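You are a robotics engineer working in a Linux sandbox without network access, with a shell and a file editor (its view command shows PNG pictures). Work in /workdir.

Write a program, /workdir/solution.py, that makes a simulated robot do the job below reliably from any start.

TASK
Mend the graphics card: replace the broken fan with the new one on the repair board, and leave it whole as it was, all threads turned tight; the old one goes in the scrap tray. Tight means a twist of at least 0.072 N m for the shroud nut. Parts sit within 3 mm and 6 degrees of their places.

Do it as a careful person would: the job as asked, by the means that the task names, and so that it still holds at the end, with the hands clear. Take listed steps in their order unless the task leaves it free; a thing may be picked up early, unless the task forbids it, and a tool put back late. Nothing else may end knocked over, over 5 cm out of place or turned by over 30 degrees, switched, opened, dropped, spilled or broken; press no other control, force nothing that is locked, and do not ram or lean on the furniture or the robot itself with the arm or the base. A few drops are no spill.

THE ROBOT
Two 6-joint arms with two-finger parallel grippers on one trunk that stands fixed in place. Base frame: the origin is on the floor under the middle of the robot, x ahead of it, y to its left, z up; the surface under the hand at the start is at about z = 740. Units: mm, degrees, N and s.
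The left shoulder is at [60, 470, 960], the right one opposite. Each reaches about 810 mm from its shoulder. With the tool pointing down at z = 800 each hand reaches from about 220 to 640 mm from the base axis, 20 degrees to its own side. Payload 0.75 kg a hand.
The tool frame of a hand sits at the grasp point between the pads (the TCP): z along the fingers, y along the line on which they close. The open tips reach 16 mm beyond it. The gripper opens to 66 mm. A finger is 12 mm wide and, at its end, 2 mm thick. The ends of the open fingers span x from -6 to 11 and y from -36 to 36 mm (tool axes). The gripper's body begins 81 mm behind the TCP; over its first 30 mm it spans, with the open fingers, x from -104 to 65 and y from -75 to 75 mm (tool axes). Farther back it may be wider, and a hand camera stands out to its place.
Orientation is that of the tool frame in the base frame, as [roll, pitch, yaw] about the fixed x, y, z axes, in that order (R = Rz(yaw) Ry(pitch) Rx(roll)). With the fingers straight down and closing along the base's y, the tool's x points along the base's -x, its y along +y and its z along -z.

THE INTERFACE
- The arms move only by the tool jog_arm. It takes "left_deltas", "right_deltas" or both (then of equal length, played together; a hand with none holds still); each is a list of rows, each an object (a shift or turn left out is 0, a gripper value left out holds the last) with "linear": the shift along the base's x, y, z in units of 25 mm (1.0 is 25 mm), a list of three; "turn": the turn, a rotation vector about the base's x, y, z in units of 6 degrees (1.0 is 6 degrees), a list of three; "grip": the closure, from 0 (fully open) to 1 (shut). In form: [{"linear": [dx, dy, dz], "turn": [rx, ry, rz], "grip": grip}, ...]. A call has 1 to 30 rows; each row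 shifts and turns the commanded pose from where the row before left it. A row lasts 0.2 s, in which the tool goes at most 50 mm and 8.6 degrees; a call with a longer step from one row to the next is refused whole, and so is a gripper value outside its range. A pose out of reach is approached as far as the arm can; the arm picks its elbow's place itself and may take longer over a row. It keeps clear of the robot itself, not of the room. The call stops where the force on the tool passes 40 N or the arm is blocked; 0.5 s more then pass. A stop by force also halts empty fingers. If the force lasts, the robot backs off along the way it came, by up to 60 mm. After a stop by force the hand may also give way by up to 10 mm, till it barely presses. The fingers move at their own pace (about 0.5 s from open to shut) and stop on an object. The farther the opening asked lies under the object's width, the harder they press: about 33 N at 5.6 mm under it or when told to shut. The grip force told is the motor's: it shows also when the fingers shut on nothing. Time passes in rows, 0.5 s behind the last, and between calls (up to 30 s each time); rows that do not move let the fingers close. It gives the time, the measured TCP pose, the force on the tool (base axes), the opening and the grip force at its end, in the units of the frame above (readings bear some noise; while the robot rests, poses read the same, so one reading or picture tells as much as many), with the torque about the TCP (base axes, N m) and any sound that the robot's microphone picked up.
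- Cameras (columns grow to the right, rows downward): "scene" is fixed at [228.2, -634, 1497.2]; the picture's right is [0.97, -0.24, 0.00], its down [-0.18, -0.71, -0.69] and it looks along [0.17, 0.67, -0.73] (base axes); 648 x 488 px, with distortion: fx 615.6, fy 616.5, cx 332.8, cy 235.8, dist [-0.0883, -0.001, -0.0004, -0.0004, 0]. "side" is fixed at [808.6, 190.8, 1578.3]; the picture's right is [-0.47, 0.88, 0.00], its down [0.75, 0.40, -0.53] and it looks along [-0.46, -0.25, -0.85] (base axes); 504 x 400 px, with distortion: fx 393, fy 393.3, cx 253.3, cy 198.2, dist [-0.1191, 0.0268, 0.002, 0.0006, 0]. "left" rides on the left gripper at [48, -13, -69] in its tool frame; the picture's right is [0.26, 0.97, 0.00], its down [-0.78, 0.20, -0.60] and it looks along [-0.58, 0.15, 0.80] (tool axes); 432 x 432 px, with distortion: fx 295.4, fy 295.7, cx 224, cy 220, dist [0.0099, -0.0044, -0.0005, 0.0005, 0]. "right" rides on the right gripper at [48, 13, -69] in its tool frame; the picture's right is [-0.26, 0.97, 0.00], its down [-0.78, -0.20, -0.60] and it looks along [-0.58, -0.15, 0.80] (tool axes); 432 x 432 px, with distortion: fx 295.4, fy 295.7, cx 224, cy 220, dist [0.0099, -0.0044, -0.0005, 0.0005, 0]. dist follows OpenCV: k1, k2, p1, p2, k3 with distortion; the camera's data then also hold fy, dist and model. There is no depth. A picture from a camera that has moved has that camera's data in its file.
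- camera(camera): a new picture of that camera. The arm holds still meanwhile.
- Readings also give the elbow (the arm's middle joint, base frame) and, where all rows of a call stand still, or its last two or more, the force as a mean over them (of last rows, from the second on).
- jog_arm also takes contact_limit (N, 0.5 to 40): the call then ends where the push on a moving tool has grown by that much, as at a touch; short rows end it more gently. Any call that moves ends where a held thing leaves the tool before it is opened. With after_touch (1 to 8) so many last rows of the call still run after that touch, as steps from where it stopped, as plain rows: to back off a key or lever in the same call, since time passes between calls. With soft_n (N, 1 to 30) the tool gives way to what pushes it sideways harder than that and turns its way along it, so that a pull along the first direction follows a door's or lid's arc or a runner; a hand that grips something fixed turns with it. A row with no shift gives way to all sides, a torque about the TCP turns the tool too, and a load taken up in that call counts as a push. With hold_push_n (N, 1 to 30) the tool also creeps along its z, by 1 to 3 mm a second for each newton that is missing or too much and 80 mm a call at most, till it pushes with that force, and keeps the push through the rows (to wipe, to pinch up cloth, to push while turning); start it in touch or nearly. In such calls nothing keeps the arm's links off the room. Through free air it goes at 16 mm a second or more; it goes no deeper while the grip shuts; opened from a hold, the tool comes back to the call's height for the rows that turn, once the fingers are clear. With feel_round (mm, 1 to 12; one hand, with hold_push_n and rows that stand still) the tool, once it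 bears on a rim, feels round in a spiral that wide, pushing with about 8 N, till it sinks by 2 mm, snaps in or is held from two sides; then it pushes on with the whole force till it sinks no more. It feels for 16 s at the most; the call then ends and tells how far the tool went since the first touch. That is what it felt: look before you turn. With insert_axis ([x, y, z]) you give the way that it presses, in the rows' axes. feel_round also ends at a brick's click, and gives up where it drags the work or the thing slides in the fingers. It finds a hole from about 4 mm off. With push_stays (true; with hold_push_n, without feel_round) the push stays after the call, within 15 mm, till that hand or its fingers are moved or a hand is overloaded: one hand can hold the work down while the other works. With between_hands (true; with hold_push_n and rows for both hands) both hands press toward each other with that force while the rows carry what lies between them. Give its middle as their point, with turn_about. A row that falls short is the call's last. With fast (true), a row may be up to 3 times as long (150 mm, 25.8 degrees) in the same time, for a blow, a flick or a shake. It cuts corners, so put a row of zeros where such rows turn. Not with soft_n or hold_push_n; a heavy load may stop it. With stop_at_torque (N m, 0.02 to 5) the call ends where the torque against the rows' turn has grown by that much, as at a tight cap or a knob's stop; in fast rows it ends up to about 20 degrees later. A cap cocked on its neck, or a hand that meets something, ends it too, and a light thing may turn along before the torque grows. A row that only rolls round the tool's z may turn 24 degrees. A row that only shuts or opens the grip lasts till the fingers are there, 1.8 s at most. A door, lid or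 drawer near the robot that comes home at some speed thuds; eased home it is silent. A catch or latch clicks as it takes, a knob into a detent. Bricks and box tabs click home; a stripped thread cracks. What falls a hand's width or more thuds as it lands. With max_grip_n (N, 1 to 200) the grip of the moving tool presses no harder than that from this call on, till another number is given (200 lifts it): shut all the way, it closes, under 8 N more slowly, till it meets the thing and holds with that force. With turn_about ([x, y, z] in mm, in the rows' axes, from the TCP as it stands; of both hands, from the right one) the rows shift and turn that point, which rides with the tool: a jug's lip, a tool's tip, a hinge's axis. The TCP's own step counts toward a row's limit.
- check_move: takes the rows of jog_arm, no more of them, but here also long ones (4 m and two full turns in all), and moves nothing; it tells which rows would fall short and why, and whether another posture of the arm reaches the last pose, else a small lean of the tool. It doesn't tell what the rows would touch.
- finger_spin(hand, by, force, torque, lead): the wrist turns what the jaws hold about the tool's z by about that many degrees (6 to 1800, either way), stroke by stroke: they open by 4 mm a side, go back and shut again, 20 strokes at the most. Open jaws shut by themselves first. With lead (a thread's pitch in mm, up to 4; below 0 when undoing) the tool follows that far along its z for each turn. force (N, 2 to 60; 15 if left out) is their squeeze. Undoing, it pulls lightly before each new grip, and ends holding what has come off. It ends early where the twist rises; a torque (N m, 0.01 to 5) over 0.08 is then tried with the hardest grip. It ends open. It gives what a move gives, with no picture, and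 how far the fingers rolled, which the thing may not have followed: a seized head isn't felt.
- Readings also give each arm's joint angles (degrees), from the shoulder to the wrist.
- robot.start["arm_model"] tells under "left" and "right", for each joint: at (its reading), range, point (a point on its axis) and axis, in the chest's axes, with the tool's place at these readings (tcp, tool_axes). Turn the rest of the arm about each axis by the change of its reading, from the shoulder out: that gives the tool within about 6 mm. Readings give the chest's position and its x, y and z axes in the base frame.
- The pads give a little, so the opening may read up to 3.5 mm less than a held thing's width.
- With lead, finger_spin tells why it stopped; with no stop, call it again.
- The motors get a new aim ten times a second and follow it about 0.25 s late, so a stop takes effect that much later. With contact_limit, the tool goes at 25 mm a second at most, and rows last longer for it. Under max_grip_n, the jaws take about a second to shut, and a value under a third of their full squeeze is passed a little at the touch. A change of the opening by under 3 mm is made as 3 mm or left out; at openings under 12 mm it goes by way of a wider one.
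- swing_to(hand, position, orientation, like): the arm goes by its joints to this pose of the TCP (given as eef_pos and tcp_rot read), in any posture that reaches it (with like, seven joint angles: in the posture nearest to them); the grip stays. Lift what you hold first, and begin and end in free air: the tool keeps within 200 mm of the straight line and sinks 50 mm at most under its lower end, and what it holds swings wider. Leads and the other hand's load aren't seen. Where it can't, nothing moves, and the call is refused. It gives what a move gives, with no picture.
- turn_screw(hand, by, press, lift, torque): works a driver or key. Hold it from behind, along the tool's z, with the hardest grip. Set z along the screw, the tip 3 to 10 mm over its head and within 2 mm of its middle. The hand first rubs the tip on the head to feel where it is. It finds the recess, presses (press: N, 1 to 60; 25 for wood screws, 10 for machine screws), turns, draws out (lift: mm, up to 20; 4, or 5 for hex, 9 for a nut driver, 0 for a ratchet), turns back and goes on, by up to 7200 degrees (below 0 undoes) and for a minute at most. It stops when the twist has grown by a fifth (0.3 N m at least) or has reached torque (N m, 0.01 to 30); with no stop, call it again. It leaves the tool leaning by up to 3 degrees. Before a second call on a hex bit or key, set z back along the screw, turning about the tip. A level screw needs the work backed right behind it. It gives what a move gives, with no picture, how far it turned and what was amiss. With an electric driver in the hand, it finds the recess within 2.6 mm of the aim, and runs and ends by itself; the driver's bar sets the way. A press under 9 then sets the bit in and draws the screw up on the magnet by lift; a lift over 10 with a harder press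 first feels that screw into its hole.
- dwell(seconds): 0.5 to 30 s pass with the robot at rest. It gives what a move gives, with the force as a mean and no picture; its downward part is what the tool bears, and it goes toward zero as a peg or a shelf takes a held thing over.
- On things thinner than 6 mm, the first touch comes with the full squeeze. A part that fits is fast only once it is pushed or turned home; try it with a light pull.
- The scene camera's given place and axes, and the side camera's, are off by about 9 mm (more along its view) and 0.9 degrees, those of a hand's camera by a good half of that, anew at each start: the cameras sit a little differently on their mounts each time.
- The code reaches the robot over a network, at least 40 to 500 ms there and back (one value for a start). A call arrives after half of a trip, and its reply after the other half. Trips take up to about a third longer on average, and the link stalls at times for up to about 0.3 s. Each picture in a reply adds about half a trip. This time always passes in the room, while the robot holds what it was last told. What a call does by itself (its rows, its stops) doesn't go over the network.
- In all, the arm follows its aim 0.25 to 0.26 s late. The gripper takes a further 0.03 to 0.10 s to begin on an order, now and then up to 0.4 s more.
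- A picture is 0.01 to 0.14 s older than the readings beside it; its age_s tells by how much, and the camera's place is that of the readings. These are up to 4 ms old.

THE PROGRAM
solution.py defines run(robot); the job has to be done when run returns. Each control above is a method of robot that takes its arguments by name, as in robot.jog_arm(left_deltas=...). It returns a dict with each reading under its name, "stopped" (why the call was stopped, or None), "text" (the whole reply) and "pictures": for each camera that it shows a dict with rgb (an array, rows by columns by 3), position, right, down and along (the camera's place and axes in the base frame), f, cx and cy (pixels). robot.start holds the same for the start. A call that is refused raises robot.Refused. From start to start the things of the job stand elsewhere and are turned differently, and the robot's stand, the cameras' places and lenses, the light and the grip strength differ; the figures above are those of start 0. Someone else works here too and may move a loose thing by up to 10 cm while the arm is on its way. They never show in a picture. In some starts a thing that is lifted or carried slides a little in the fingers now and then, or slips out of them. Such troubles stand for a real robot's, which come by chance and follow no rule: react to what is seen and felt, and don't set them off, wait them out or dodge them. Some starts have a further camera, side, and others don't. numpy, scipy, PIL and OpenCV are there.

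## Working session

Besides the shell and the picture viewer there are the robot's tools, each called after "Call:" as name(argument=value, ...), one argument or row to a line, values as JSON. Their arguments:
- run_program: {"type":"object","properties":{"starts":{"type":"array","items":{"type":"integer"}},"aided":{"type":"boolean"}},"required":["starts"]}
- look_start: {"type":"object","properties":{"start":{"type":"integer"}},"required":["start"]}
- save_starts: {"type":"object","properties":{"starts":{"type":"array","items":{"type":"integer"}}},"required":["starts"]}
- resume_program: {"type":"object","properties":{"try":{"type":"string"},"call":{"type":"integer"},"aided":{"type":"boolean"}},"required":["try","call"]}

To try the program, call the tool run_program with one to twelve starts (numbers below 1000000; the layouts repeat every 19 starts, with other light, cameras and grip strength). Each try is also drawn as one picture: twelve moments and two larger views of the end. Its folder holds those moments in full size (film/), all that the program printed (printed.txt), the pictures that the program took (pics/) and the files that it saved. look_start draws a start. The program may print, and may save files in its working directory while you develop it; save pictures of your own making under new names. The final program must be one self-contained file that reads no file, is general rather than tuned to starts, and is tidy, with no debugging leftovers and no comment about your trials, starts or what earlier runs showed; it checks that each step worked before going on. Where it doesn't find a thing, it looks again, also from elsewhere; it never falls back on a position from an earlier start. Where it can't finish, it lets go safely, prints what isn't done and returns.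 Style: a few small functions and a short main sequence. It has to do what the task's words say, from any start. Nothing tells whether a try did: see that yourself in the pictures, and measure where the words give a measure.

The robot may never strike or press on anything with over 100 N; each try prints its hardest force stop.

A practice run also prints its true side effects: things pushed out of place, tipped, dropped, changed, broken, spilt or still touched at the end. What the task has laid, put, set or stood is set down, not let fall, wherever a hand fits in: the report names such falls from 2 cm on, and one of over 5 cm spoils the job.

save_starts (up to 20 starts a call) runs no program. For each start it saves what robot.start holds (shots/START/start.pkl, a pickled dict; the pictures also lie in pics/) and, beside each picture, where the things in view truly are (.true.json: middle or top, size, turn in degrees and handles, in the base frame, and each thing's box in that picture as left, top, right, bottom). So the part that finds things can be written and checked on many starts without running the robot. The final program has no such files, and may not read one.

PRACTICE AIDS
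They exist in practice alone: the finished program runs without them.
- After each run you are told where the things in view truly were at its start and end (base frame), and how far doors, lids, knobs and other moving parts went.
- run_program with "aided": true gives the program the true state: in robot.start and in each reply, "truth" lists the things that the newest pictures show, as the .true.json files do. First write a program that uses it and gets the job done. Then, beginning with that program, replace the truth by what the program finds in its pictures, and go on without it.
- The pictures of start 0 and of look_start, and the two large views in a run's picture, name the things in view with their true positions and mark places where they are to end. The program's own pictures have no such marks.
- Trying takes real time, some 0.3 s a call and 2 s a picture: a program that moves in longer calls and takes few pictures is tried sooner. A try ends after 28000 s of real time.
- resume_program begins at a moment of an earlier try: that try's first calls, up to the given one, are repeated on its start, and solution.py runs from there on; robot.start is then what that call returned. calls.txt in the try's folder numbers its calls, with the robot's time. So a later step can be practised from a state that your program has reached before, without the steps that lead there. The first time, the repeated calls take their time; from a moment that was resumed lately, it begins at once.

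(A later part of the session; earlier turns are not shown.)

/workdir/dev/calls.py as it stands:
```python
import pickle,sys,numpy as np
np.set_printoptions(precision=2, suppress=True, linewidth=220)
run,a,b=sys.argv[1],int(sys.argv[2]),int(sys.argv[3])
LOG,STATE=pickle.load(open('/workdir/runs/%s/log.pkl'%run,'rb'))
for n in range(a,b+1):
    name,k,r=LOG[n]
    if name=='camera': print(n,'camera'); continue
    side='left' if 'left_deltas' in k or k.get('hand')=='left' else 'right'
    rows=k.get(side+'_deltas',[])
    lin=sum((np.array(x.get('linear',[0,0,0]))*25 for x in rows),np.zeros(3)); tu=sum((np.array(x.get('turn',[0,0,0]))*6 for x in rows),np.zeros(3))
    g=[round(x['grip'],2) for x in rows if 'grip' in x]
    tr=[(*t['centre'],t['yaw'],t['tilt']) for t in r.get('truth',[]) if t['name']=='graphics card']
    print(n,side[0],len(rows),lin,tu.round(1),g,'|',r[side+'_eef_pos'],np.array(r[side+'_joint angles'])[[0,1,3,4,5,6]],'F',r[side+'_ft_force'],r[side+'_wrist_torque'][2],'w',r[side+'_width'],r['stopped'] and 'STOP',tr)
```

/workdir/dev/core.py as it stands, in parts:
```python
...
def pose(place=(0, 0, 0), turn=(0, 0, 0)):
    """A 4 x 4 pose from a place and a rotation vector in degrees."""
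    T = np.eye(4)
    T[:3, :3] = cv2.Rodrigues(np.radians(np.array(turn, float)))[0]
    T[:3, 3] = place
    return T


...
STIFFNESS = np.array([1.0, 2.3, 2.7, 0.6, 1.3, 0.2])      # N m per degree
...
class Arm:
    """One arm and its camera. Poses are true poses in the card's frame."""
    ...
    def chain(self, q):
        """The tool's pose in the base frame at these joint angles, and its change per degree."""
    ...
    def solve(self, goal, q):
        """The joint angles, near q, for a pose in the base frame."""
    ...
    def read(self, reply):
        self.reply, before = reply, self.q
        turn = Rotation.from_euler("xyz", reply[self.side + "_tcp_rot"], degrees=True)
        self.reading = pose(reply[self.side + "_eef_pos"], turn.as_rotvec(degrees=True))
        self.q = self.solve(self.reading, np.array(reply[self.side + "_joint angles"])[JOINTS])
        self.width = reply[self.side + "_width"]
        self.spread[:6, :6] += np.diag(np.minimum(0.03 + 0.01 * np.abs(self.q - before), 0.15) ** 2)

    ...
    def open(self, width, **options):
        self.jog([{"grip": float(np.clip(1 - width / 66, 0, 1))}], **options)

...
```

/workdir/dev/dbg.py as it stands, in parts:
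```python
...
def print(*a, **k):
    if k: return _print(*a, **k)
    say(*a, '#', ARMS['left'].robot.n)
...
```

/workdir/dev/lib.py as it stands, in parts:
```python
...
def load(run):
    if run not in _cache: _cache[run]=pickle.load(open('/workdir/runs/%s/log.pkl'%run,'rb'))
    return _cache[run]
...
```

```bash
cd /workdir && python3 dev/calls.py 021_start4 481 503; python3 dev/calls.py 021_start0 427 452
```

```text
481 l 15 [0. 0. 0.] [  -5.9  -20.8 -328.5] [] | [390.2, 142.6, 811.1] [  43.3   33.1   91.     4.1   55.2 -164.6] F [3.3, -3.1, -1.0] -0.04 w 14.5 None [(389.0, 73.0, 778.0, -90.0, 0)]
482 l 1 [0. 0. 0.] [0. 0. 0.] [0.58] | [390.2, 143.4, 810.8] [  43.3   33.1   91.     3.9   55.2 -164.7] F [4.2, -4.1, -0.1] 0.02 w 27.5 None [(389.0, 73.0, 777.0, -90.0, 0)]
483 l 2 [ 0.84 -1.29  3.54] [-0.2 -0.5 -0.1] [] | [390.2, 143.5, 810.8] [  43.3   33.1   91.1    4.    55.2 -164.8] F [-0.8, 1.5, -0.9] 0.0 w 27.5 None [(389.0, 73.0, 777.0, -90.0, 0)]
484 l 15 [0. 0. 0.] [  3.3  22.  329.1] [] | [389.6, 143.7, 811.1] [ 43.3  33.1  91.    4.1  55.5 164.6] F [0.5, -2.3, -1.3] 0.02 w 27.5 None [(389.0, 73.0, 777.0, -90.0, 0)]
485 l 2 [ 4.51 -4.67 10.29] [-1.2 -1.1 -0.4] [] | [391.3, 141.9, 813.4] [ 43.3  33.   90.7   4.1  55.4 164.6] F [1.5, -0.8, -4.2] 0.01 w 27.5 None [(389.0, 73.0, 777.0, -90.0, 0)]
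486 l 1 [0. 0. 0.] [0. 0. 0.] [1.0] | [392.1, 141.2, 815.8] [ 43.2  32.8  90.5   4.4  55.6 164.4] F [1.4, -0.8, -0.2] 0.01 w 14.5 None [(389.0, 73.0, 778.0, -90.0, 0)]
487 l 4 [-4.37  4.29 -9.66] [ 1.1  1.4 -0.1] [] | [392.4, 141.3, 815.4] [ 43.1  32.8  90.6   4.4  55.4 164.4] F [1.5, -2.5, -0.1] -0.04 w 14.5 None [(389.0, 73.0, 778.0, -90.0, 0)]
488 l 15 [0. 0. 0.] [  -5.2  -22.9 -328.6] [] | [391.8, 142.8, 815.0] [ 43.2  32.8  90.7   3.9  55.7 -28.7] F [0.7, 0.6, 0.3] 0.01 w 14.5 STOP [(389.0, 73.0, 778.0, -90.0, 0)]
489 l 1 [0. 0. 0.] [0. 0. 0.] [0.58] | [391.8, 142.7, 815.0] [ 43.2  32.8  90.6   4.   55.7 -28.6] F [2.3, -1.6, 0.6] -0.08 w 27.5 None [(389.0, 73.0, 777.0, -90.0, 0)]
490 l 4 [ 4.63 -2.79  9.25] [-1.  -1.2 -0.1] [] | [393.2, 141.5, 815.9] [ 43.2  32.8  90.4   3.9  55.6 -28.1] F [1.5, -1.1, -2.9] 0.01 w 27.5 None [(389.0, 73.0, 777.0, -90.0, 0)]
491 l 2 [0. 0. 0.] [ 0.2  2.  28.1] [] | [394.3, 142.0, 816.3] [43.2 32.8 90.4  3.5 55.5  0. ] F [0.3, 0.6, -4.2] 0.0 w 27.5 None [(389.0, 73.0, 777.0, -90.0, 0)]
492 l 3 [ -5.33   2.73 -11.41] [0.9 1.4 0.1] [] | [394.1, 142.5, 815.7] [43.3 32.8 90.5  3.2 55.6  0.4] F [2.4, -2.0, 0.8] -0.03 w 27.5 None [(389.0, 73.0, 777.0, -90.0, 0)]
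493 l 3 [-0.09  0.16 -1.58] [-0.3  0.2  0.1] [] | [392.4, 142.4, 813.8] [43.3 32.8 90.9  3.7 55.   0.1] F [2.6, -1.5, 1.2] -0.06 w 27.5 None [(389.0, 73.0, 777.0, -90.0, 0)]
494 l 2 [ 2.39 -3.38  3.36] [-0.3 -0.1 -0.1] [] | [393.4, 139.3, 817.8] [43.3 32.8 90.   4.1 55.8  0. ] F [-6.8, 5.2, 1.5] -0.03 w 27.5 None [(389.0, 73.0, 777.0, -90.0, 0)]
495 l 3 [-4.05  4.23 -5.92] [ 0.5  0.6 -0.1] [] | [390.6, 142.5, 813.8] [43.3 32.8 90.9  4.1 55.4  0. ] F [-2.1, 1.2, 1.4] 0.0 w 27.5 None [(389.0, 73.0, 777.0, -90.0, 0)]
496 l 1 [0. 0. 0.] [0. 0. 0.] [1.0] | [390.8, 142.8, 813.7] [43.3 32.8 90.9  4.1 55.4  0. ] F [0.6, -0.6, 2.4] 0.02 w 14.2 None [(389.0, 73.0, 777.0, -90.0, 0)]
497 l 3 [ 2.32 -1.94  7.94] [-0.5 -0.9  0.1] [] | [390.8, 142.8, 813.8] [43.3 32.8 90.9  4.  55.4  0. ] F [3.8, -3.4, 0.1] 0.0 w 14.2 None [(389.0, 73.0, 777.0, -90.0, 0)]
498 l 15 [0. 0. 0.] [ -1.1  -2.9 -44.9] [] | [392.2, 143.6, 813.7] [ 42.8  32.8  91.    4.9  55.3 -38.3] F [0.6, -2.1, 0.5] -0.14 w 14.0 STOP [(389.0, 73.0, 777.0, -90.0, 0)]
499 l 1 [0. 0. 0.] [0. 0. 0.] [0.58] | [392.4, 144.0, 813.7] [ 42.8  32.8  91.    4.7  55.3 -37.7] F [-2.4, 2.1, -0.5] 0.06 w 28.0 None [(389.0, 73.0, 777.0, -90.0, 0)]
500 l 5 [ 3.91 -3.92 45.07] [-1.6 -1.3 -0.3] [] | [392.8, 141.8, 848.4] [ 42.8  29.3  89.7   5.   59.4 -37.8] F [0.4, -0.5, -5.4] -0.03 w 28.0 None [(389.0, 73.0, 777.0, -90.0, 0)]
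501 l 1 [0. 0. 0.] [ -0.1  -0.9 -10.1] [] | [393.3, 141.4, 849.4] [ 42.8  29.3  89.5   5.   59.6 -47.6] F [1.1, -1.0, -4.0] -0.05 w 28.0 None [(389.0, 73.0, 777.0, -90.0, 0)]
502 camera
503 l 1 [0. 0. 0.] [0. 0. 0.] [0.58] | [393.3, 141.4, 849.4] [ 42.8  29.3  89.5   5.   59.6 -47.6] F [1.8, -1.7, -3.7] 0.0 w 28.0 None [(389.0, 73.0, 777.0, -90.0, 0)]
427 l 15 [0. 0. 0.] [  15.    -2.  -329.2] [] | [442.5, 39.1, 811.5] [  49.1   55.5   47.9   -2.    75.6 -164.7] F [-5.6, 6.4, 0.1] -0.01 w 14.5 None [(439.0, -26.0, 777.0, -90.0, 0)]
428 l 1 [0. 0. 0.] [0. 0. 0.] [0.58] | [442.2, 38.9, 811.5] [  49.1   55.5   47.9   -1.9   75.6 -164.8] F [-4.5, 4.0, -0.8] -0.04 w 27.5 None [(439.0, -26.0, 777.0, -90.0, 0)]
429 l 3 [ 0.69 -1.73  5.94] [-0.6 -0.5  0.2] [] | [441.6, 39.1, 811.4] [  49.1   55.5   47.9   -1.9   75.7 -164.8] F [-4.3, 4.0, -1.0] 0.03 w 27.5 None [(439.0, -26.0, 777.0, -90.0, 0)]
430 l 15 [0. 0. 0.] [-17.9   5.3 329.3] [] | [442.1, 38.1, 811.6] [ 49.1  55.5  47.9  -1.8  75.5 164.6] F [1.8, -1.1, -0.8] 0.01 w 27.5 None [(439.0, -26.0, 777.0, -90.0, 0)]
431 l 2 [ 0.86  2.58 -4.03] [ 0.1  0.4 -0.4] [] | [442.2, 38.8, 810.9] [ 49.   55.5  48.   -1.7  75.4 164.6] F [4.9, -5.7, 0.2] 0.01 w 27.5 None [(439.0, -26.0, 777.0, -90.0, 0)]
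432 l 1 [0. 0. 0.] [0. 0. 0.] [1.0] | [442.6, 39.1, 810.9] [ 48.9  55.5  48.   -1.5  75.4 164.3] F [1.9, -2.6, -0.1] -0.01 w 14.6 None [(439.0, -26.0, 777.0, -90.0, 0)]
433 l 2 [-1.63 -0.5  -2.75] [ 0.2  0.3 -0.2] [] | [442.7, 39.1, 810.8] [ 48.9  55.5  48.   -1.5  75.4 164.3] F [0.6, -0.7, 3.6] -0.03 w 14.6 None [(439.0, -26.0, 777.0, -90.0, 0)]
434 l 15 [0. 0. 0.] [  13.9   -3.8 -328.9] [] | [452.7, 45.3, 812.4] [  47.9   55.6   47.5   -1.9   75.4 -102. ] F [4.6, -1.8, 0.7] 0.04 w 2.4 STOP [(438.0, -27.0, 778.0, -90.0, 2)]
435 l 1 [0. 0. 0.] [0. 0. 0.] [0.58] | [454.7, 45.8, 811.3] [  47.7   55.6   47.8   -1.9   74.9 -101.8] F [7.2, -7.4, -0.4] -0.01 w 28.1 None [(439.0, -27.0, 777.0, -90.0, 0)]
436 l 6 [ 5.57 -5.2  15.64] [-1.5 -1.2  0.5] [] | [452.5, 39.0, 819.9] [  48.2   55.6   46.1   -1.7   76.  -101.8] F [-4.8, 5.5, -2.7] -0.03 w 28.1 None [(439.0, -27.0, 777.0, -90.0, 0)]
437 l 5 [0. 0. 0.] [ -6.4   2.5 101.6] [] | [466.1, 57.4, 828.4] [46.8 55.6 44.5 -3.8 79.4 -0.6] F [-16.7, 24.1, 5.6] -0.27 w 27.4 None [(446.0, -27.0, 788.0, -90.0, 18)]
438 l 10 [-16.06  -5.4  -12.64] [ 1.2  1.5 -0. ] [] | [439.8, 31.3, 819.2] [50.1 56.8 43.9 -2.8 78.8  2.3] F [3.7, -4.0, 1.7] -0.01 w 28.1 None [(439.0, -27.0, 777.0, -90.0, 0)]
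439 l 5 [ 8.29  1.33 20.24] [-2.2 -1.   0.2] [] | [443.4, 33.4, 822.6] [49.5 55.8 45.1 -2.3 77.8  1.6] F [13.0, -14.7, -3.3] -0.01 w 28.1 None [(439.0, -27.0, 777.0, -90.0, 0)]
440 l 5 [ 1.96  2.58 -1.91] [-0.4  0.2  0.1] [] | [444.8, 36.1, 820.6] [49.1 55.7 45.8 -1.9 77.2  1.4] F [13.4, -15.8, -2.3] 0.06 w 28.1 None [(439.0, -27.0, 777.0, -90.0, 0)]
441 l 4 [ -1.9    3.06 -15.52] [ 0.8  0.9 -0.1] [] | [443.6, 38.1, 813.4] [48.9 55.6 47.4 -1.4 75.8  0.9] F [-0.5, 1.3, -1.0] 0.01 w 28.1 None [(439.0, -27.0, 777.0, -90.0, 0)]
442 l 2 [-2.37  0.11 -5.46] [ 0.7  0.  -0.1] [] | [444.5, 39.8, 815.2] [48.9 55.6 47.1 -1.9 76.5  1.1] F [-10.0, 11.5, 0.7] -0.03 w 28.1 None [(439.0, -27.0, 777.0, -90.0, 0)]
443 l 3 [-0.96 -1.77  2.45] [-0.6  0.   0. ] [] | [443.5, 39.3, 812.6] [48.9 55.6 47.5 -1.7 76.   1.1] F [-4.4, 6.1, -0.8] -0.06 w 28.1 None [(439.0, -27.0, 777.0, -90.0, 0)]
444 l 1 [0. 0. 0.] [0. 0. 0.] [1.0] | [442.4, 38.4, 812.5] [49.  55.6 47.5 -1.7 76.   1.3] F [5.2, -5.8, 0.0] 0.02 w 14.1 None [(439.0, -27.0, 777.0, -90.0, 0)]
445 l 3 [ 2.31 -0.92  5.77] [-0.2 -0.4  0.1] [] | [443.4, 36.8, 819.0] [49.1 55.6 46.2 -1.7 77.1  1.1] F [-10.7, 12.6, -2.1] -0.01 w 14.3 None [(440.0, -28.0, 781.0, -90.0, 3)]
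446 l 16 [0. 0. 0.] [  1.9  -1.7 -46.1] [] | [443.8, 36.5, 818.1] [49.  55.6 46.4 -1.7 76.8 -6.1] F [-5.2, 7.1, -1.8] -0.06 w 14.3 STOP [(440.0, -28.0, 781.0, -90.0, 2)]
447 l 1 [0. 0. 0.] [0. 0. 0.] [0.58] | [444.1, 36.4, 817.0] [49.  55.6 46.6 -1.7 76.4 -5.7] F [7.3, -8.7, 0.4] 0.0 w 28.2 None [(439.0, -27.0, 777.0, -90.0, 0)]
448 l 4 [10.04 -2.16 47.23] [-3.7 -1.6  0.5] [] | [452.1, 34.6, 849.6] [48.2 53.4 44.7 -0.5 78.4 -6.2] F [0.6, -1.0, -4.6] 0.0 w 28.2 None [(439.0, -27.0, 777.0, -90.0, 0)]
449 l 3 [ -7.45   6.59 -25.08] [ 2.6  2.2 -0.1] [] | [449.4, 40.0, 841.4] [48.  53.4 46.3 -0.5 78.  -6.4] F [4.3, -4.9, 0.4] 0.02 w 28.2 None [(439.0, -27.0, 777.0, -90.0, 0)]
450 l 2 [ 0.74 -4.66  3.77] [-0.2 -0.7 -0.2] [] | [449.3, 37.8, 846.0] [48.2 53.4 45.4 -0.6 78.6 -6. ] F [-8.7, 9.7, -0.5] 0.0 w 28.2 None [(439.0, -27.0, 777.0, -90.0, 0)]
451 l 2 [0. 0. 0.] [  1.4  -0.7 -34.9] [] | [447.5, 35.9, 847.7] [ 48.3  53.4  44.9  -0.2  79.1 -41.1] F [-8.1, 7.5, 0.2] -0.02 w 28.2 None [(439.0, -27.0, 777.0, -90.0, 0)]
452 camera
```

```bash
cd /workdir && cat > dev/t12.py <<'EOF'
import pickle,sys,numpy as np
exec(open('/workdir/dev/core.py').read())
np.set_printoptions(precision=2, suppress=True, linewidth=220)
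run,side,a,b=sys.argv[1],sys.argv[2],int(sys.argv[3]),int(sys.argv[4])
LOG,STATE=pickle.load(open('/workdir/runs/%s/log.pkl'%run,'rb'))
class R: start=LOG[0][2]
A=Arm(R,side)
cmd=A.reading.copy()
for n in range(1,b+1):
    name,k,r=LOG[n]
    if name=='camera': continue
    if name=='swing_to':
        if k['hand']!=side: continue
        cmd=pose(k['position'],Rotation.from_euler('xyz',k['orientation'],degrees=True).as_rotvec(degrees=True))
    elif side+'_deltas' in k:
        for x in k[side+'_deltas']:
            p=cmd[:3,3]+np.array(x.get('linear',[0,0,0]))*25
            cmd=pose(turn=np.array(x.get('turn',[0,0,0]))*6)@cmd; cmd[:3,3]=p
    else: continue
    A.read(r)
    if r['stopped'] or 'out of reach' in r['text']: cmd=A.reading.copy()
    if n>=a:
        qc=A.solve(cmd,A.q); J=A.chain(A.q)[1]
        tau=np.degrees(J[:3]).T@np.array(r[side+'_ft_force'])/1000+J[3:].T@np.array(r[side+'_wrist_torque'])
        print(n,'lead',qc-A.q,'from wrench',-tau/STIFFNESS,'diff',qc-A.q+tau/STIFFNESS,'STOP' if r['stopped'] else '')
EOF
python3 dev/t12.py 021_start4 left 478 570
```

```text
478 lead [-0.24 -0.21  0.08  0.03 -0.41 -0.49] from wrench [-0.52  0.35 -0.01 -0.17 -0.17  0.21] diff [ 0.28 -0.57  0.1   0.2  -0.24 -0.7 ] 
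479 lead [-0.1  -0.23  0.05  0.03 -0.37 -0.24] from wrench [-0.1   0.78  0.64 -0.11  0.28  0.22] diff [ 0.01 -1.01 -0.59  0.14 -0.65 -0.47] 
480 lead [-0.07 -0.59 -0.11 -0.24 -0.33 -0.16] from wrench [-0.27 -0.01 -0.37  0.11 -0.38  0.19] diff [ 0.21 -0.58  0.26 -0.35  0.06 -0.36] 
481 lead [-0.27 -0.57 -0.21  0.03 -0.18 -0.64] from wrench [0.02 0.04 0.48 0.08 0.6  0.17] diff [-0.29 -0.61 -0.69 -0.05 -0.78 -0.8 ] 
482 lead [-0.22 -0.59 -0.24  0.11 -0.27 -0.44] from wrench [ 0.04  0.3   0.74 -0.2   0.79 -0.15] diff [-0.26 -0.89 -0.98  0.31 -1.06 -0.29] 
483 lead [-0.1  -0.97 -0.34 -0.09 -0.29 -0.16] from wrench [ 0.23 -0.2  -0.23  0.3  -0.08  0.06] diff [-0.33 -0.78 -0.11 -0.39 -0.21 -0.23] 
484 lead [-0.09 -1.   -0.23 -0.2  -0.64  0.24] from wrench [-0.57 -0.21  0.08 -0.43  0.15 -0.15] diff [ 0.48 -0.78 -0.31  0.23 -0.79  0.4 ] 
485 lead [-0.15 -1.72 -0.63  0.04 -0.59 -0.44] from wrench [ 0.24 -0.77 -0.19  0.13  0.2  -0.07] diff [-0.39 -0.95 -0.44 -0.09 -0.79 -0.37] 
486 lead [-0.03 -1.51 -0.48 -0.28 -0.72 -0.05] from wrench [ 0.2   0.06  0.2   0.06  0.25 -0.05] diff [-0.24 -1.58 -0.68 -0.34 -0.98 -0.  ] 
487 lead [-0.11 -0.57 -0.18 -0.05 -0.09 -0.4 ] from wrench [-0.38  0.26  0.46 -0.11  0.61  0.28] diff [ 0.27 -0.83 -0.64  0.07 -0.69 -0.68] 
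488 lead [ 0. -0.  0. -0. -0.  0.] from wrench [ 0.44  0.14  0.1   0.21  0.15 -0.  ] diff [-0.44 -0.14 -0.1  -0.21 -0.15  0.  ] STOP
489 lead [-0.01 -0.01  0.01  0.   -0.   -0.11] from wrench [0.14 0.2  0.35 0.2  0.25 0.34] diff [-0.15 -0.21 -0.33 -0.19 -0.25 -0.45] 
490 lead [-0.1  -1.04  0.05 -0.08 -0.33 -0.68] from wrench [ 0.14 -0.5  -0.05  0.05  0.23 -0.07] diff [-0.24 -0.54  0.1  -0.13 -0.55 -0.61] 
491 lead [-0.14 -0.96 -0.    0.39 -0.14 -0.74] from wrench [ 0.3  -0.79 -0.36  0.25  0.09  0.04] diff [-0.43 -0.17  0.36  0.15 -0.23 -0.78] 
492 lead [-0.11  0.08  0.54  0.99 -0.33 -1.04] from wrench [0.09 0.39 0.52 0.11 0.53 0.17] diff [-0.2  -0.31  0.02  0.88 -0.86 -1.21] 
493 lead [-0.23  0.24  0.17  0.87 -0.06 -1.08] from wrench [0.29 0.34 0.44 0.28 0.3  0.26] diff [-0.52 -0.11 -0.26  0.59 -0.37 -1.33] 
494 lead [-0.26  0.39  0.03  0.7  -0.25 -1.25] from wrench [-0.55 -0.13 -0.93 -0.02 -1.15  0.22] diff [ 0.29  0.53  0.95  0.72  0.91 -1.47] 
495 lead [-0.24  0.52  0.24  0.67 -0.28 -1.3 ] from wrench [-0.29  0.24 -0.1  -0.13 -0.18  0.07] diff [ 0.05  0.28  0.34  0.81 -0.1  -1.37] 
496 lead [-0.2   0.52  0.22  0.67 -0.26 -1.26] from wrench [ 0.02  0.47  0.28  0.11  0.02 -0.13] diff [-0.21  0.04 -0.07  0.56 -0.28 -1.12] 
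497 lead [-0.12 -0.38  0.07  0.39 -0.22 -0.92] from wrench [ 0.12  0.22  0.6  -0.04  0.57 -0.08] diff [-0.24 -0.6  -0.53  0.43 -0.79 -0.84] 
498 lead [-0.  0. -0.  0.  0. -0.] from wrench [-0.64  0.18  0.26 -0.06  0.2   0.67] diff [ 0.64 -0.18 -0.26  0.06 -0.2  -0.67] STOP
499 lead [-0.01  0.03 -0.05  0.18  0.04 -0.61] from wrench [-0.02 -0.22 -0.4  -0.09 -0.33 -0.23] diff [ 0.01  0.24  0.36  0.27  0.37 -0.38] 
500 lead [-0.12 -1.04 -0.39  0.1   0.12 -0.81] from wrench [-0.07 -0.99 -0.39  0.17  0.21  0.22] diff [-0.06 -0.05 -0.   -0.07 -0.09 -1.03] 
501 lead [-0.11 -1.04 -0.17  0.08 -0.07 -1.12] from wrench [-0.02 -0.69 -0.16  0.18  0.3   0.3 ] diff [-0.09 -0.35 -0.01 -0.1  -0.38 -1.42] 
503 lead [-0.11 -1.04 -0.17  0.08 -0.07 -1.12] from wrench [ 0.02 -0.6  -0.02  0.12  0.43  0.04] diff [-0.13 -0.44 -0.15 -0.04 -0.5  -1.16] 
504 lead [-0.09  0.68 -0.82  0.02  0.34 -0.37] from wrench [-0.22 -0.42 -1.08 -0.11 -1.56 -0.01] diff [ 0.14  1.09  0.27  0.13  1.9  -0.36] 
506 lead [-0.1   0.47  0.03  0.15  0.14 -0.34] from wrench [-0.15  0.95  0.46 -0.07  0.01  0.  ] diff [ 0.05 -0.48 -0.44  0.21  0.12 -0.35] 
507 lead [ 0.18 -1.4  -0.08  0.12 -0.09 -0.4 ] from wrench [-0.16 -0.76 -0.19  0.16  0.27  0.16] diff [ 0.33 -0.64  0.12 -0.04 -0.35 -0.56] 
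509 lead [ 0.24  0.45  0.15 -0.4  -0.1  -0.38] from wrench [-0.08  0.82  0.43 -0.18  0.06 -0.16] diff [ 0.32 -0.36 -0.29 -0.21 -0.16 -0.22] 
511 lead [ 0.22  0.46 -0.45  0.02  0.6  -0.56] from wrench [ 0.22  0.4   0.16 -0.03  0.01 -0.23] diff [ 0.    0.06 -0.61  0.05  0.58 -0.32] 
513 lead [ 0.09 -1.59 -0.31  0.18  0.56 -0.79] from wrench [ 0.13 -0.63  0.25 -0.18  0.98 -0.25] diff [-0.04 -0.96 -0.56  0.36 -0.42 -0.54] 
514 lead [ 0.12 -1.77  0.09  0.18  0.17 -0.61] from wrench [ 0.52 -0.54  0.3   0.12  0.98 -0.23] diff [-0.39 -1.23 -0.21  0.06 -0.82 -0.38] 
516 lead [ 0.32  0.16  0.    0.18  0.06 -0.52] from wrench [ 0.17 -0.58 -1.33  0.33 -2.01  0.06] diff [ 0.15  0.74  1.33 -0.15  2.07 -0.58] 
517 lead [ 0.18 -1.85  0.24 -0.03 -0.02 -0.54] from wrench [ 0.08 -0.54  0.36  0.17  1.19  0.07] diff [ 0.1  -1.31 -0.12 -0.2  -1.21 -0.61] 
518 lead [ 0.16  0.24 -0.39  0.    0.43 -0.89] from wrench [-0.26 -0.42 -1.16  0.05 -1.97 -0.1 ] diff [ 0.42  0.66  0.77 -0.04  2.41 -0.79] 
520 lead [ 0.07 -1.76  0.82  0.02 -0.32 -0.68] from wrench [ 0.    0.18  1.16 -0.23  2.16 -0.28] diff [ 0.07 -1.94 -0.35  0.25 -2.48 -0.4 ] 
521 lead [-0.07 -1.95  0.81  0.02 -0.29 -0.41] from wrench [-0.34  0.    0.98 -0.04  1.99  0.33] diff [ 0.27 -1.95 -0.17  0.06 -2.29 -0.74] 
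523 lead [-0.07  0.21 -0.26 -0.14  0.22 -0.41] from wrench [-0.27 -0.62 -1.24 -0.15 -1.95 -0.1 ] diff [ 0.2   0.83  0.98  0.02  2.17 -0.31] 
524 lead [-0.04 -0.16 -0.24 -0.04  0.26 -0.43] from wrench [-0.24  0.11  0.09 -0.05  0.02  0.2 ] diff [ 0.2  -0.27 -0.33  0.01  0.24 -0.62] 
525 lead [ 0.09 -1.3   0.07 -0.26  0.03 -0.31] from wrench [-0.03 -0.93 -0.61 -0.05 -0.36 -0.1 ] diff [ 0.12 -0.37  0.68 -0.21  0.39 -0.21] 
526 lead [ 0.2  -0.33  0.33 -0.06  0.03 -0.34] from wrench [ 0.01 -0.23 -0.38  0.02 -0.51  0.05] diff [ 0.19 -0.1   0.71 -0.07  0.54 -0.38] 
527 lead [ 0.17 -0.65  0.1  -0.05 -0.02 -0.46] from wrench [ 0.45 -0.75 -0.88  0.54 -1.09  0.06] diff [-0.28  0.1   0.98 -0.59  1.06 -0.52] 
528 lead [-0.03  0.52  1.04 -0.18 -0.1  -0.45] from wrench [-0.02  2.7   1.49 -0.08  0.6   0.1 ] diff [-0.01 -2.18 -0.46 -0.1  -0.7  -0.55] 
530 lead [-0.08 -1.6  -0.08  0.06  0.44 -0.56] from wrench [0.58 0.07 1.36 0.35 2.64 0.1 ] diff [-0.67 -1.67 -1.44 -0.3  -2.2  -0.66] 
531 lead [-0.02  0.52 -0.93 -0.12  0.7  -0.35] from wrench [-0.36  0.01 -0.47 -0.32 -1.01 -0.1 ] diff [ 0.34  0.52 -0.46  0.2   1.71 -0.25] 
532 lead [ 0.21  0.24 -0.6  -0.05  0.59 -0.46] from wrench [ 0.18 -0.72 -1.34  0.47 -2.03  0.13] diff [ 0.03  0.96  0.74 -0.52  2.61 -0.59] 
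534 lead [ 0.01 -1.68  0.16  0.06  0.22 -0.55] from wrench [-0.54  0.26  1.46 -0.28  2.68  0.06] diff [ 0.54 -1.95 -1.3   0.34 -2.46 -0.6 ] 
535 lead [ 0.06 -0.6   0.65 -0.17 -0.37 -0.42] from wrench [-0.39 -0.27 -0.58 -0.28 -0.96  0.04] diff [ 0.45 -0.33  1.23  0.11  0.59 -0.46] 
536 lead [ 0.01 -0.44  0.7  -0.16 -0.62 -0.4 ] from wrench [ 0.56  0.23  0.05  0.17 -0.17 -0.08] diff [-0.55 -0.67  0.65 -0.33 -0.45 -0.32] 
537 lead [-0.01  0.14  0.42 -0.17 -0.09 -0.31] from wrench [-0.87  1.8   0.51 -0.68 -0.63 -0.12] diff [ 0.86 -1.66 -0.09  0.51  0.54 -0.18] 
538 lead [ 0.04 -1.94  0.62 -0.13 -0.28 -0.23] from wrench [ 0.38 -0.64  0.16  0.06  0.97  0.04] diff [-0.33 -1.3   0.46 -0.19 -1.24 -0.27] 
539 lead [ 0.06 -1.58  0.02  0.    0.26 -0.29] from wrench [-0.11 -0.56  0.23  0.11  1.02  0.17] diff [ 0.17 -1.02 -0.21 -0.11 -0.76 -0.46] 
540 lead [ 0.13  0.72 -0.44 -0.17  0.47 -0.43] from wrench [-0.26  0.95  0.02 -0.27 -0.8  -0.21] diff [ 0.4  -0.23 -0.46  0.09  1.27 -0.22] 
542 lead [ 0.08 -0.58 -0.15 -0.09  0.28 -0.5 ] from wrench [ 0.69  1.41  1.39  0.09  1.47 -0.  ] diff [-0.61 -1.99 -1.54 -0.18 -1.19 -0.49] 
543 lead [ 0.09 -0.51 -0.   -0.1  -0.08 -0.5 ] from wrench [-0.61 -0.43 -0.83 -0.33 -1.23  0.01] diff [ 0.69 -0.08  0.83  0.23  1.15 -0.51] 
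544 lead [ 0.07 -1.51 -0.86  0.    0.96 -0.57] from wrench [ 0.01 -0.76  0.19  0.12  1.17 -0.01] diff [ 0.06 -0.75 -1.05 -0.12 -0.21 -0.56] 
546 lead [ 0.09 -0.91 -0.48 -0.12  0.55 -0.5 ] from wrench [ 0.17 -0.13  0.01 -0.06  0.14 -0.17] diff [-0.08 -0.78 -0.49 -0.06  0.41 -0.32] 
547 lead [ 0.09 -0.91 -0.48 -0.12  0.55 -0.74] from wrench [-0.46 -0.4  -0.1  -0.39  0.11  0.  ] diff [ 0.55 -0.52 -0.38  0.27  0.44 -0.74] 
548 lead [ 0.09 -0.91 -0.48 -0.12  0.55 -0.74] from wrench [ 0.43 -0.43 -0.11  0.1   0.14  0.02] diff [-0.34 -0.48 -0.37 -0.22  0.41 -0.75] 
549 lead [ 0.29  0.22 -0.52  0.07  0.6  -0.37] from wrench [ 0.51 -0.47 -1.22  0.58 -2.18 -0.1 ] diff [-0.22  0.69  0.71 -0.51  2.78 -0.28] 
551 lead [ 0.32  0.13  0.57 -0.19 -0.2  -0.26] from wrench [-0.12  0.67  0.31 -0.16 -0.05  0.07] diff [ 0.44 -0.53  0.26 -0.03 -0.14 -0.33] 
553 lead [ 0.32  0.13  0.56 -0.19 -0.18 -0.25] from wrench [0.35 0.68 0.39 0.09 0.13 0.03] diff [-0.03 -0.56  0.17 -0.28 -0.31 -0.29] 
554 lead [ 0.14 -0.81  0.1  -0.1   0.24 -0.47] from wrench [-0.26  0.36  0.91 -0.35  1.54 -0.01] diff [ 0.41 -1.17 -0.81  0.25 -1.31 -0.46] 
555 lead [ 0.01 -3.1   5.95  0.04 -5.19 -0.24] from wrench [-0.45 -0.14 -0.48 -0.01 -0.96 -0.  ] diff [ 0.47 -2.96  6.42  0.05 -4.23 -0.24] 
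556 lead [ 0.12 -4.98  6.52 -0.24 -5.69 -0.53] from wrench [ 0.48  0.36  1.5  -0.06  2.97 -0.17] diff [-0.36 -5.34  5.02 -0.17 -8.65 -0.36] 
557 lead [ 0.21 -4.91  6.25 -0.2  -5.49 -0.55] from wrench [ 0.68  0.26  1.41  0.08  2.83 -0.31] diff [-0.47 -5.17  4.84 -0.28 -8.33 -0.24] 
558 lead [ 0.25 -4.84  6.07 -0.08 -5.39 -0.43] from wrench [0.17 0.26 1.46 0.06 2.93 0.08] diff [ 0.07 -5.1   4.61 -0.15 -8.32 -0.51] 
559 lead [ 0.31 -4.62  5.87 -0.45 -5.18 -0.27] from wrench [ 0.9   0.17  1.12  0.22  2.25 -0.1 ] diff [-0.59 -4.79  4.75 -0.68 -7.44 -0.17] 
560 lead [ 0.29 -4.76  6.26 -0.34 -5.41 -0.29] from wrench [ 0.42  0.27  1.42 -0.13  2.78 -0.28] diff [-0.14 -5.03  4.84 -0.21 -8.2  -0.01] 
561 lead [ 0.27 -5.01  6.68 -0.3  -5.78 -0.18] from wrench [ 0.09  0.52  1.61  0.02  2.96 -0.03] diff [ 0.18 -5.53  5.07 -0.32 -8.74 -0.15] 
562 lead [ 0.33 -4.81  6.18 -0.4  -5.35 -0.38] from wrench [ 0.54  0.41  1.44 -0.01  2.67  0.02] diff [-0.21 -5.22  4.74 -0.39 -8.01 -0.39] 
563 lead [ 0.35 -4.55  5.78 -0.33 -4.97 -0.46] from wrench [ 0.05  0.31  1.5  -0.3   2.85 -0.08] diff [ 0.29 -4.86  4.28 -0.03 -7.82 -0.38] 
564 lead [ 0.35 -2.44  5.58 -0.3  -5.18 -0.34] from wrench [0.27 0.72 0.39 0.08 0.11 0.14] diff [ 0.08 -3.15  5.19 -0.38 -5.29 -0.48] 
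565 lead [ 0.36 -2.49  5.5  -0.13 -4.89 -0.46] from wrench [ 0.23  2.53  1.82 -0.15  1.43 -0.13] diff [ 0.13 -5.02  3.68  0.02 -6.32 -0.33] 
566 lead [ 0.19 -3.28  5.11 -0.25 -4.79 -0.53] from wrench [-0.25 -0.86 -0.96  0.01 -1.17  0.22] diff [ 0.44 -2.42  6.07 -0.26 -3.62 -0.75] 
567 lead [ 0.56 -2.27  3.84 -1.02 -3.96 -0.29] from wrench [ 0.35 -0.74 -1.04  0.22 -1.48 -0.13] diff [ 0.2  -1.53  4.88 -1.24 -2.49 -0.16] 
568 lead [ 0.54 -2.31  4.51 -1.01 -4.21  0.07] from wrench [-0.46 -0.42 -1.15 -0.14 -1.96 -0.11] diff [ 1.   -1.89  5.66 -0.87 -2.25  0.18] 
569 lead [ 0.23 -3.53  4.38 -0.65 -4.31 -0.37] from wrench [-0.63 -0.43 -0.03 -0.27  0.28 -0.04] diff [ 0.86 -3.1   4.41 -0.37 -4.59 -0.33] 
570 lead [-0.02 -2.75  5.45  0.07 -5.06 -0.35] from wrench [-0.76 -0.47 -0.94 -0.16 -1.55  0.2 ] diff [ 0.74 -2.29  6.39  0.23 -3.51 -0.54] 
```

```bash
cd /workdir && python3 - <<'EOF'
import pickle
LOG,STATE=pickle.load(open('runs/021_start4/log.pkl','rb'))
for n in (554,555,570,613):
    print(n,LOG[n][2]['text']); print(LOG[n][1]['left_deltas'][0])
EOF
grep -n "finger_spin" -A3 runs/005_start9/printed.txt | cut -c1-300 | head -40; python3 dev/t12.py 021_start4 left 570 656 | cut -c1-60,140-
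```

```text
554 time: 802.2
left_eef_pos: [391.8, 3.5, 836.0]
left_tcp_rot: [-177.1, 3.0, 90.7]
left_ft_force: [6.0, -9.2, -0.6]
left_wrist_torque: [0.11, 0.15, -0.01]
left_width: 27.5
left_grasp_force: 0.1
left_joint angles: [53.1, 53.1, 0.0, 48.0, 4.2, 78.4, -37.1]
left_elbow: [225.0, 250.0, 1093.0]
right_eef_pos: [413.2, -279.9, 950.3]
right_tcp_rot: [178.7, -2.5, -90.6]
right_ft_force: [0.7, 1.1, 0.0]
right_wrist_torque: [0.06, 0.05, 0.0]
right_width: 62.0
right_grasp_force: 0.0
right_joint angles: [29.1, 12.5, 0.0, 95.0, -1.7, 74.8, -59.9]
right_elbow: [168.2, -410.0, 1239.9]
left joints allow a turn about the tool's z of: [130.0, -210.0]
chest position: [0.0, -0.0, 960.1]
chest axes: [[1.0, 0.0, 0.0], [0.0, 1.0, 0.0], [0.0, 0.0, 1.0]]
{'linear': [np.float64(0.023529205996226665), np.float64(-0.012826741144758217), np.float64(0.09394490533422231)], 'turn': [np.float64(-0.028562404834870343), np.float64(-0.0174111453766719), np.float64(-0.001790270743949671)]}
555 time: 804.8
left_eef_pos: [391.9, 1.6, 843.3]
left_tcp_rot: [175.8, 0.1, -68.0]
left_ft_force: [-4.3, 4.7, 0.7]
left_wrist_torque: [0.05, -0.11, 0.0]
left_width: 27.5
left_grasp_force: 0.0
left_joint angles: [53.3, 55.2, 0.0, 42.4, 4.1, 83.5, 164.7]
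left_elbow: [228.0, 245.1, 1082.0]
right_eef_pos: [413.2, -279.9, 950.3]
right_tcp_rot: [178.7, -2.5, -90.6]
right_ft_force: [1.2, 0.6, 1.2]
right_wrist_torque: [0.0, 0.05, 0.01]
right_width: 62.0
right_grasp_force: 0.0
right_joint angles: [29.1, 12.5, 0.0, 95.0, -1.7, 74.8, -59.9]
right_elbow: [168.2, -410.0, 1239.9]
left joints allow a turn about the tool's z of: [340.0, -10.0]
chest position: [0.0, -0.0, 960.1]
chest axes: [[1.0, 0.0, 0.0], [0.0, 1.0, 0.0], [0.0, 0.0, 1.0]]
{'turn': [np.float64(0.16398912253742293), np.float64(0.21849934747486097), np.float64(3.732421025076932)]}
570 time: 833.7
left_eef_pos: [394.3, -0.3, 839.0]
left_tcp_rot: [176.2, -3.1, -67.0]
left_ft_force: [-7.1, 7.8, 0.2]
left_wrist_torque: [-0.03, -0.1, -0.03]
left_width: 28.5
left_grasp_force: 0.0
left_joint angles: [53.1, 52.7, 0.0, 48.1, 4.6, 77.0, 165.0]
left_elbow: [224.8, 250.1, 1094.1]
right_eef_pos: [413.2, -279.9, 950.3]
right_tcp_rot: [178.7, -2.5, -90.6]
right_ft_force: [1.1, 0.5, -1.2]
right_wrist_torque: [0.01, 0.05, -0.03]
right_width: 62.0
right_grasp_force: 0.0
right_joint angles: [29.1, 12.5, 0.0, 95.0, -1.7, 74.8, -59.9]
right_elbow: [168.2, -410.0, 1239.9]
left joints allow a turn about the tool's z of: [340.0, -10.0]
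chest position: [0.0, -0.0, 960.1]
chest axes: [[1.0, 0.0, 0.0], [0.0, 1.0, 0.0], [0.0, 0.0, 1.0]]
{'turn': [np.float64(0.0534369646569738), np.float64(0.3972091788463906), np.float64(3.652762111454558)]}
613 time: 917.3
left_eef_pos: [396.9, 7.2, 808.9]
left_tcp_rot: [177.5, 4.1, 49.4]
left_ft_force: [5.1, -6.4, 0.5]
left_wrist_torque: [0.1, 0.2, 0.02]
left_width: 27.8
left_grasp_force: 0.1
left_joint angles: [52.7, 52.4, 0.0, 54.6, 3.7, 69.7, -79.0]
left_elbow: [226.1, 251.7, 1095.9]
right_eef_pos: [413.1, -279.8, 950.3]
right_tcp_rot: [178.8, -2.5, -90.6]
right_ft_force: [-0.1, 0.7, 0.4]
right_wrist_torque: [-0.03, 0.06, -0.01]
right_width: 62.0
right_grasp_force: 0.0
right_joint angles: [29.1, 12.5, 0.0, 95.0, -1.7, 74.8, -59.9]
right_elbow: [168.2, -410.0, 1239.9]
left joints allow a turn about the tool's z of: [90.0, -250.0]
chest position: [0.0, -0.0, 960.1]
chest axes: [[1.0, 0.0, 0.0], [0.0, 1.0, 0.0], [0.0, 0.0, 1.0]]
stops so far: 1
stopped in row 7 (left hand): the arm was blocked (hand on something outside); the commanded pose is now the measured one
{'turn': [np.float64(0.048244046591253885), np.float64(0.3683348051404032), np.float64(3.655708110728089)]}
14:  # 32 finger_spin {'hand': 'left', 'by': -900, 'lead': -1.0} ['fingers rolled: -254.0', 'strokes: 6']
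15-time: 141.2
16-left_eef_pos: [334.4, 83.4, 804.6]
17-left_tcp_rot: [-179.4, 0.8, -60.4]
--
39:  # 34 finger_spin STOPPED the grip shut on nothing
40:  # 34 finger_spin {'hand': 'left', 'by': -900, 'lead': -1.0} ['fingers rolled: -341.0', 'strokes: 4', 'stopped: the grip shut on nothing']
41-time: 236.8
42-left_eef_pos: [352.3, 86.8, 803.1]
43-left_tcp_rot: [179.8, 0.8, -104.8]
--
66:  # 36 finger_spin STOPPED the jaws are shut, and hold nothing
67:  # 36 finger_spin {'hand': 'left', 'by': -900, 'lead': -1.0} ['fingers rolled: 0.0', 'strokes: 0', 'stopped: the jaws are shut, and hold nothing']
68-time: 239.6
69-left_eef_pos: [352.6, 86.9, 803.0]
70-left_tcp_rot: [179.9, 0.7, -104.0]
--
93:  # 38 finger_spin STOPPED the jaws are shut, and hold nothing
94:  # 38 finger_spin {'hand': 'left', 'by': -900, 'lead': -1.0} ['fingers rolled: 0.0', 'strokes: 0', 'stopped: the jaws are shut, and hold nothing']
95-time: 242.3
96-left_eef_pos: [352.6, 87.0, 802.9]
97-left_tcp_rot: [179.9, 0.7, -103.9]
--
200:  # 109 finger_spin STOPPED the jaws are shut, and hold nothing
201:  # 109 finger_spin {'hand': 'right', 'by': -900, 'lead': -1.0} ['stops so far: 13, the hardest at 48 N', 'fingers rolled: 0.0', 'strokes: 0', 'stopped: the jaws are shut, and hold nothing']
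202-time: 339.8
203-left_eef_pos: [358.2, 305.6, 1008.8]
204-left_tcp_rot: [173.8, 9.5, 173.4]
570 lead [-0.02 -2.75  5.45  0.07 -5.06 -0.35] from wrench [ 
571 lead [ 0.26 -2.31  5.35 -0.31 -4.79 -0.44] from wrench [ 
572 lead [ 0.1  -2.94  5.48 -0.06 -4.98 -0.5 ] from wrench [
573 lead [ 0.22 -2.97  4.93 -0.22 -4.24 -0.28] from wrench [ 
574 lead [ 0.18 -3.    4.87 -0.19 -4.49 -0.54] from wrench [ 
575 lead [ 0.43 -2.32  4.15 -0.87 -4.28 -0.47] from wrench [ 
576 lead [ 0.45 -2.24  4.01 -0.95 -4.11 -0.31] from wrench [ 
577 lead [ 0.35 -3.55  4.85 -0.72 -4.41 -0.12] from wrench [ 
578 lead [ 0.04 -2.14  4.29 -0.04 -4.47 -0.08] from wrench [ 
579 lead [ 0.42 -2.16  4.32 -0.61 -4.43 -0.13] from wrench [ 
580 lead [ 0.4  -2.21  4.79 -0.22 -4.48 -0.17] from wrench [ 
581 lead [ 0.43 -2.92  4.32 -0.19 -4.49 -0.18] from wrench [ 
582 lead [ 0.54 -3.    5.34 -0.3  -5.34 -0.4 ] from wrench [ 
583 lead [ 0.25 -2.91  4.83 -0.29 -4.54 -0.41] from wrench [ 
584 lead [ 0.56 -2.11  3.7  -0.82 -3.85 -0.43] from wrench [ 
585 lead [ 0.52 -2.11  3.7  -0.82 -3.87 -0.18] from wrench [ 
586 lead [ 0.28 -3.41  4.66 -0.84 -4.46 -0.13] from wrench [ 
587 lead [ 0.06 -2.68  5.29 -0.08 -4.88 -0.19] from wrench [ 
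588 lead [ 0.35 -2.33  5.17 -0.5  -5.1  -0.46] from wrench [ 
589 lead [ 0.02 -4.72  5.5  -0.33 -5.16 -0.88] from wrench [ 
590 lead [-0.01 -2.49  5.18 -0.03 -4.71 -0.8 ] from wrench [ 
591 lead [-0.01 -2.14  4.66 -0.08 -4.39 -0.66] from wrench [ 
592 lead [ 0.08 -2.24  4.8  -0.08 -4.42 -0.67] from wrench [ 
593 lead [ 0.17 -2.95  4.95 -0.25 -4.83 -0.65] from wrench [ 
594 lead [ 0.45 -2.43  4.33 -0.9  -4.41 -0.9 ] from wrench [ 
595 lead [ 0.4  -2.35  4.38 -0.85 -4.39 -0.36] from wrench [ 
596 lead [ 0.24 -3.51  4.84 -0.76 -4.35 -0.29] from wrench [ 
597 lead [ 0.06 -2.49  5.06 -0.37 -4.96  0.06] from wrench [ 
598 lead [ 0.31 -2.17  4.75 -0.23 -4.62 -0.57] from wrench [ 
599 lead [ 0.06 -2.68  5.71  0.05 -5.19 -0.87] from wrench [ 
600 lead [ 0.3  -2.59  5.07 -0.14 -4.82 -0.65] from wrench [ 
601 lead [ 0.16 -2.85  5.19 -0.19 -4.61 -0.57] from wrench [ 
602 lead [ 0.31 -1.74  3.37 -1.09 -3.49 -0.28] from wrench [ 
603 lead [ 0.29 -1.72  3.39 -0.76 -3.51 -0.29] from wrench [ 
604 lead [ 0.25 -3.47  4.46 -0.79 -4.13 -0.16] from wrench [ 
605 lead [-0.02 -2.14  4.18 -0.02 -4.18 -0.18] from wrench [ 
606 lead [ 0.36 -1.83  3.79 -0.61 -4.01 -0.42] from wrench [ 
607 lead [ 0.37 -2.1   4.18 -0.44 -4.23 -0.41] from wrench [ 
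608 lead [ 0.33 -2.58  5.07 -0.18 -4.8  -0.56] from wrench [ 
609 lead [ 0.19 -2.82  4.96 -0.28 -4.53 -0.64] from wrench [
610 lead [ 0.4  -2.15  3.82 -0.97 -3.73 -0.75] from wrench [ 
611 lead [ 0.4  -2.08  3.68 -0.95 -3.59 -0.45] from wrench [ 
612 lead [ 0.19 -3.35  4.96 -0.72 -4.53 -0.12] from wrench [
613 lead [ 0. -0.  0. -0. -0.  0.] from wrench [ 0.22  0.58 
614 lead [ 0.22  0.67 -0.3   0.06 -0.    0.3 ] from wrench [ 
615 lead [ 0.02  0.44 -0.09  0.05 -0.03  0.36] from wrench [ 
616 lead [ 0.23  0.97 -0.97  0.15  0.64  0.34] from wrench [
617 lead [-0.06  0.72 -0.5   0.29  0.27  0.23] from wrench [ 
618 lead [-0.08  0.95 -0.9   0.33  0.5   0.29] from wrench [
619 lead [ 0.01  0.73 -0.39  0.29 -0.02  0.25] from wrench [ 
620 lead [ 0.33  0.7  -0.16  0.27  0.03  0.2 ] from wrench [ 
621 lead [ 0.34  0.94 -0.55  0.26  0.53  0.05] from wrench [
622 lead [ 0.3   0.92 -0.41  0.24  0.32  0.23] from wrench [ 
623 lead [ 0.3   0.99 -0.62  0.09  0.51  0.34] from wrench [
624 lead [ 0.17  0.69 -0.14  0.39 -0.    0.05] from wrench [
625 lead [-0.11 -1.78  0.46  0.62 -0.56 -0.29] from wrench [ 
626 lead [-0.   -1.75  0.69  0.46 -0.59 -0.26] from wrench [ 
627 lead [ 0.1   0.07  0.96  0.12 -0.52 -0.06] from wrench [ 
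628 lead [ 0.56 -1.16  3.32 -1.13 -2.88  0.55] from wrench [ 
629 lead [ 0.57 -1.12  3.19 -1.18 -3.    0.76] from wrench [ 
630 lead [ 0.27 -1.12  3.11 -0.72 -2.91  0.06] from wrench [ 
631 lead [ 0.42 -2.96  5.04 -0.97 -4.47  0.81] from wrench [ 
632 lead [ 0.79 -3.37  4.4  -1.41 -4.08  0.95] from wrench [ 
633 lead [ 0.9  -3.56  4.62 -1.59 -4.32  1.32] from wrench [ 
634 lead [ 0.78 -3.27  4.22 -1.63 -4.15  1.35] from wrench [ 
635 lead [ 0.72 -3.33  4.39 -1.58 -4.2   1.3 ] from wrench [ 
636 lead [ 0.69 -3.26  4.26 -1.39 -4.1   0.87] from wrench [ 
637 lead [ 0.71 -3.33  4.67 -1.39 -4.75  0.68] from wrench [ 
638 lead [ 0.69 -3.47  4.75 -1.34 -4.56  0.75] from wrench [ 
639 lead [ 0.8  -3.02  3.76 -1.26 -3.6   1.  ] from wrench [
640 lead [ 0.5  -1.52  3.71 -1.15 -3.24  0.84] from wrench [ 
641 lead [ 0.  0. -0. -0.  0.  0.] from wrench [-0.03 -0.24 
642 lead [ 0.01 -0.    0.01  0.    0.01 -0.29] from wrench [ 
643 lead [ 0.21 -1.01  0.03 -0.14 -0.08 -0.4 ] from wrench [ 
644 lead [ 0.3  -0.64  1.72 -1.29 -2.08 -0.05] from wrench [ 
645 lead [ 0.23 -0.13  1.68 -1.13 -2.29  0.07] from wrench [ 
646 lead [ 0.23 -0.25  1.38 -1.42 -1.95  0.17] from wrench [ 
647 lead [ 0.31 -0.38  1.55 -1.28 -2.06 -0.04] from wrench [ 
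648 lead [ 0.51 -0.83  1.71 -1.47 -2.15  0.29] from wrench [ 
649 lead [ 0.52 -0.42  1.61 -1.32 -1.93  0.35] from wrench [ 
650 lead [ 0.71 -0.44  1.63 -1.32 -1.94  0.45] from wrench [ 
651 lead [ 0.47 -1.46  2.55 -1.3  -2.43  0.55] from wrench [ 
652 lead [ 0.  0. -0. -0.  0.  0.] from wrench [-0.07 -0.37 
653 lead [ 0.03  0.02 -0.04 -0.1   0.04 -0.54] from wrench [ 
654 lead [ 0.18 -1.58  0.06 -0.28  0.1  -0.73] from wrench [ 
655 lead [ 0.18 -1.49  0.2  -0.61 -0.24 -0.47] from wrench [ 
```

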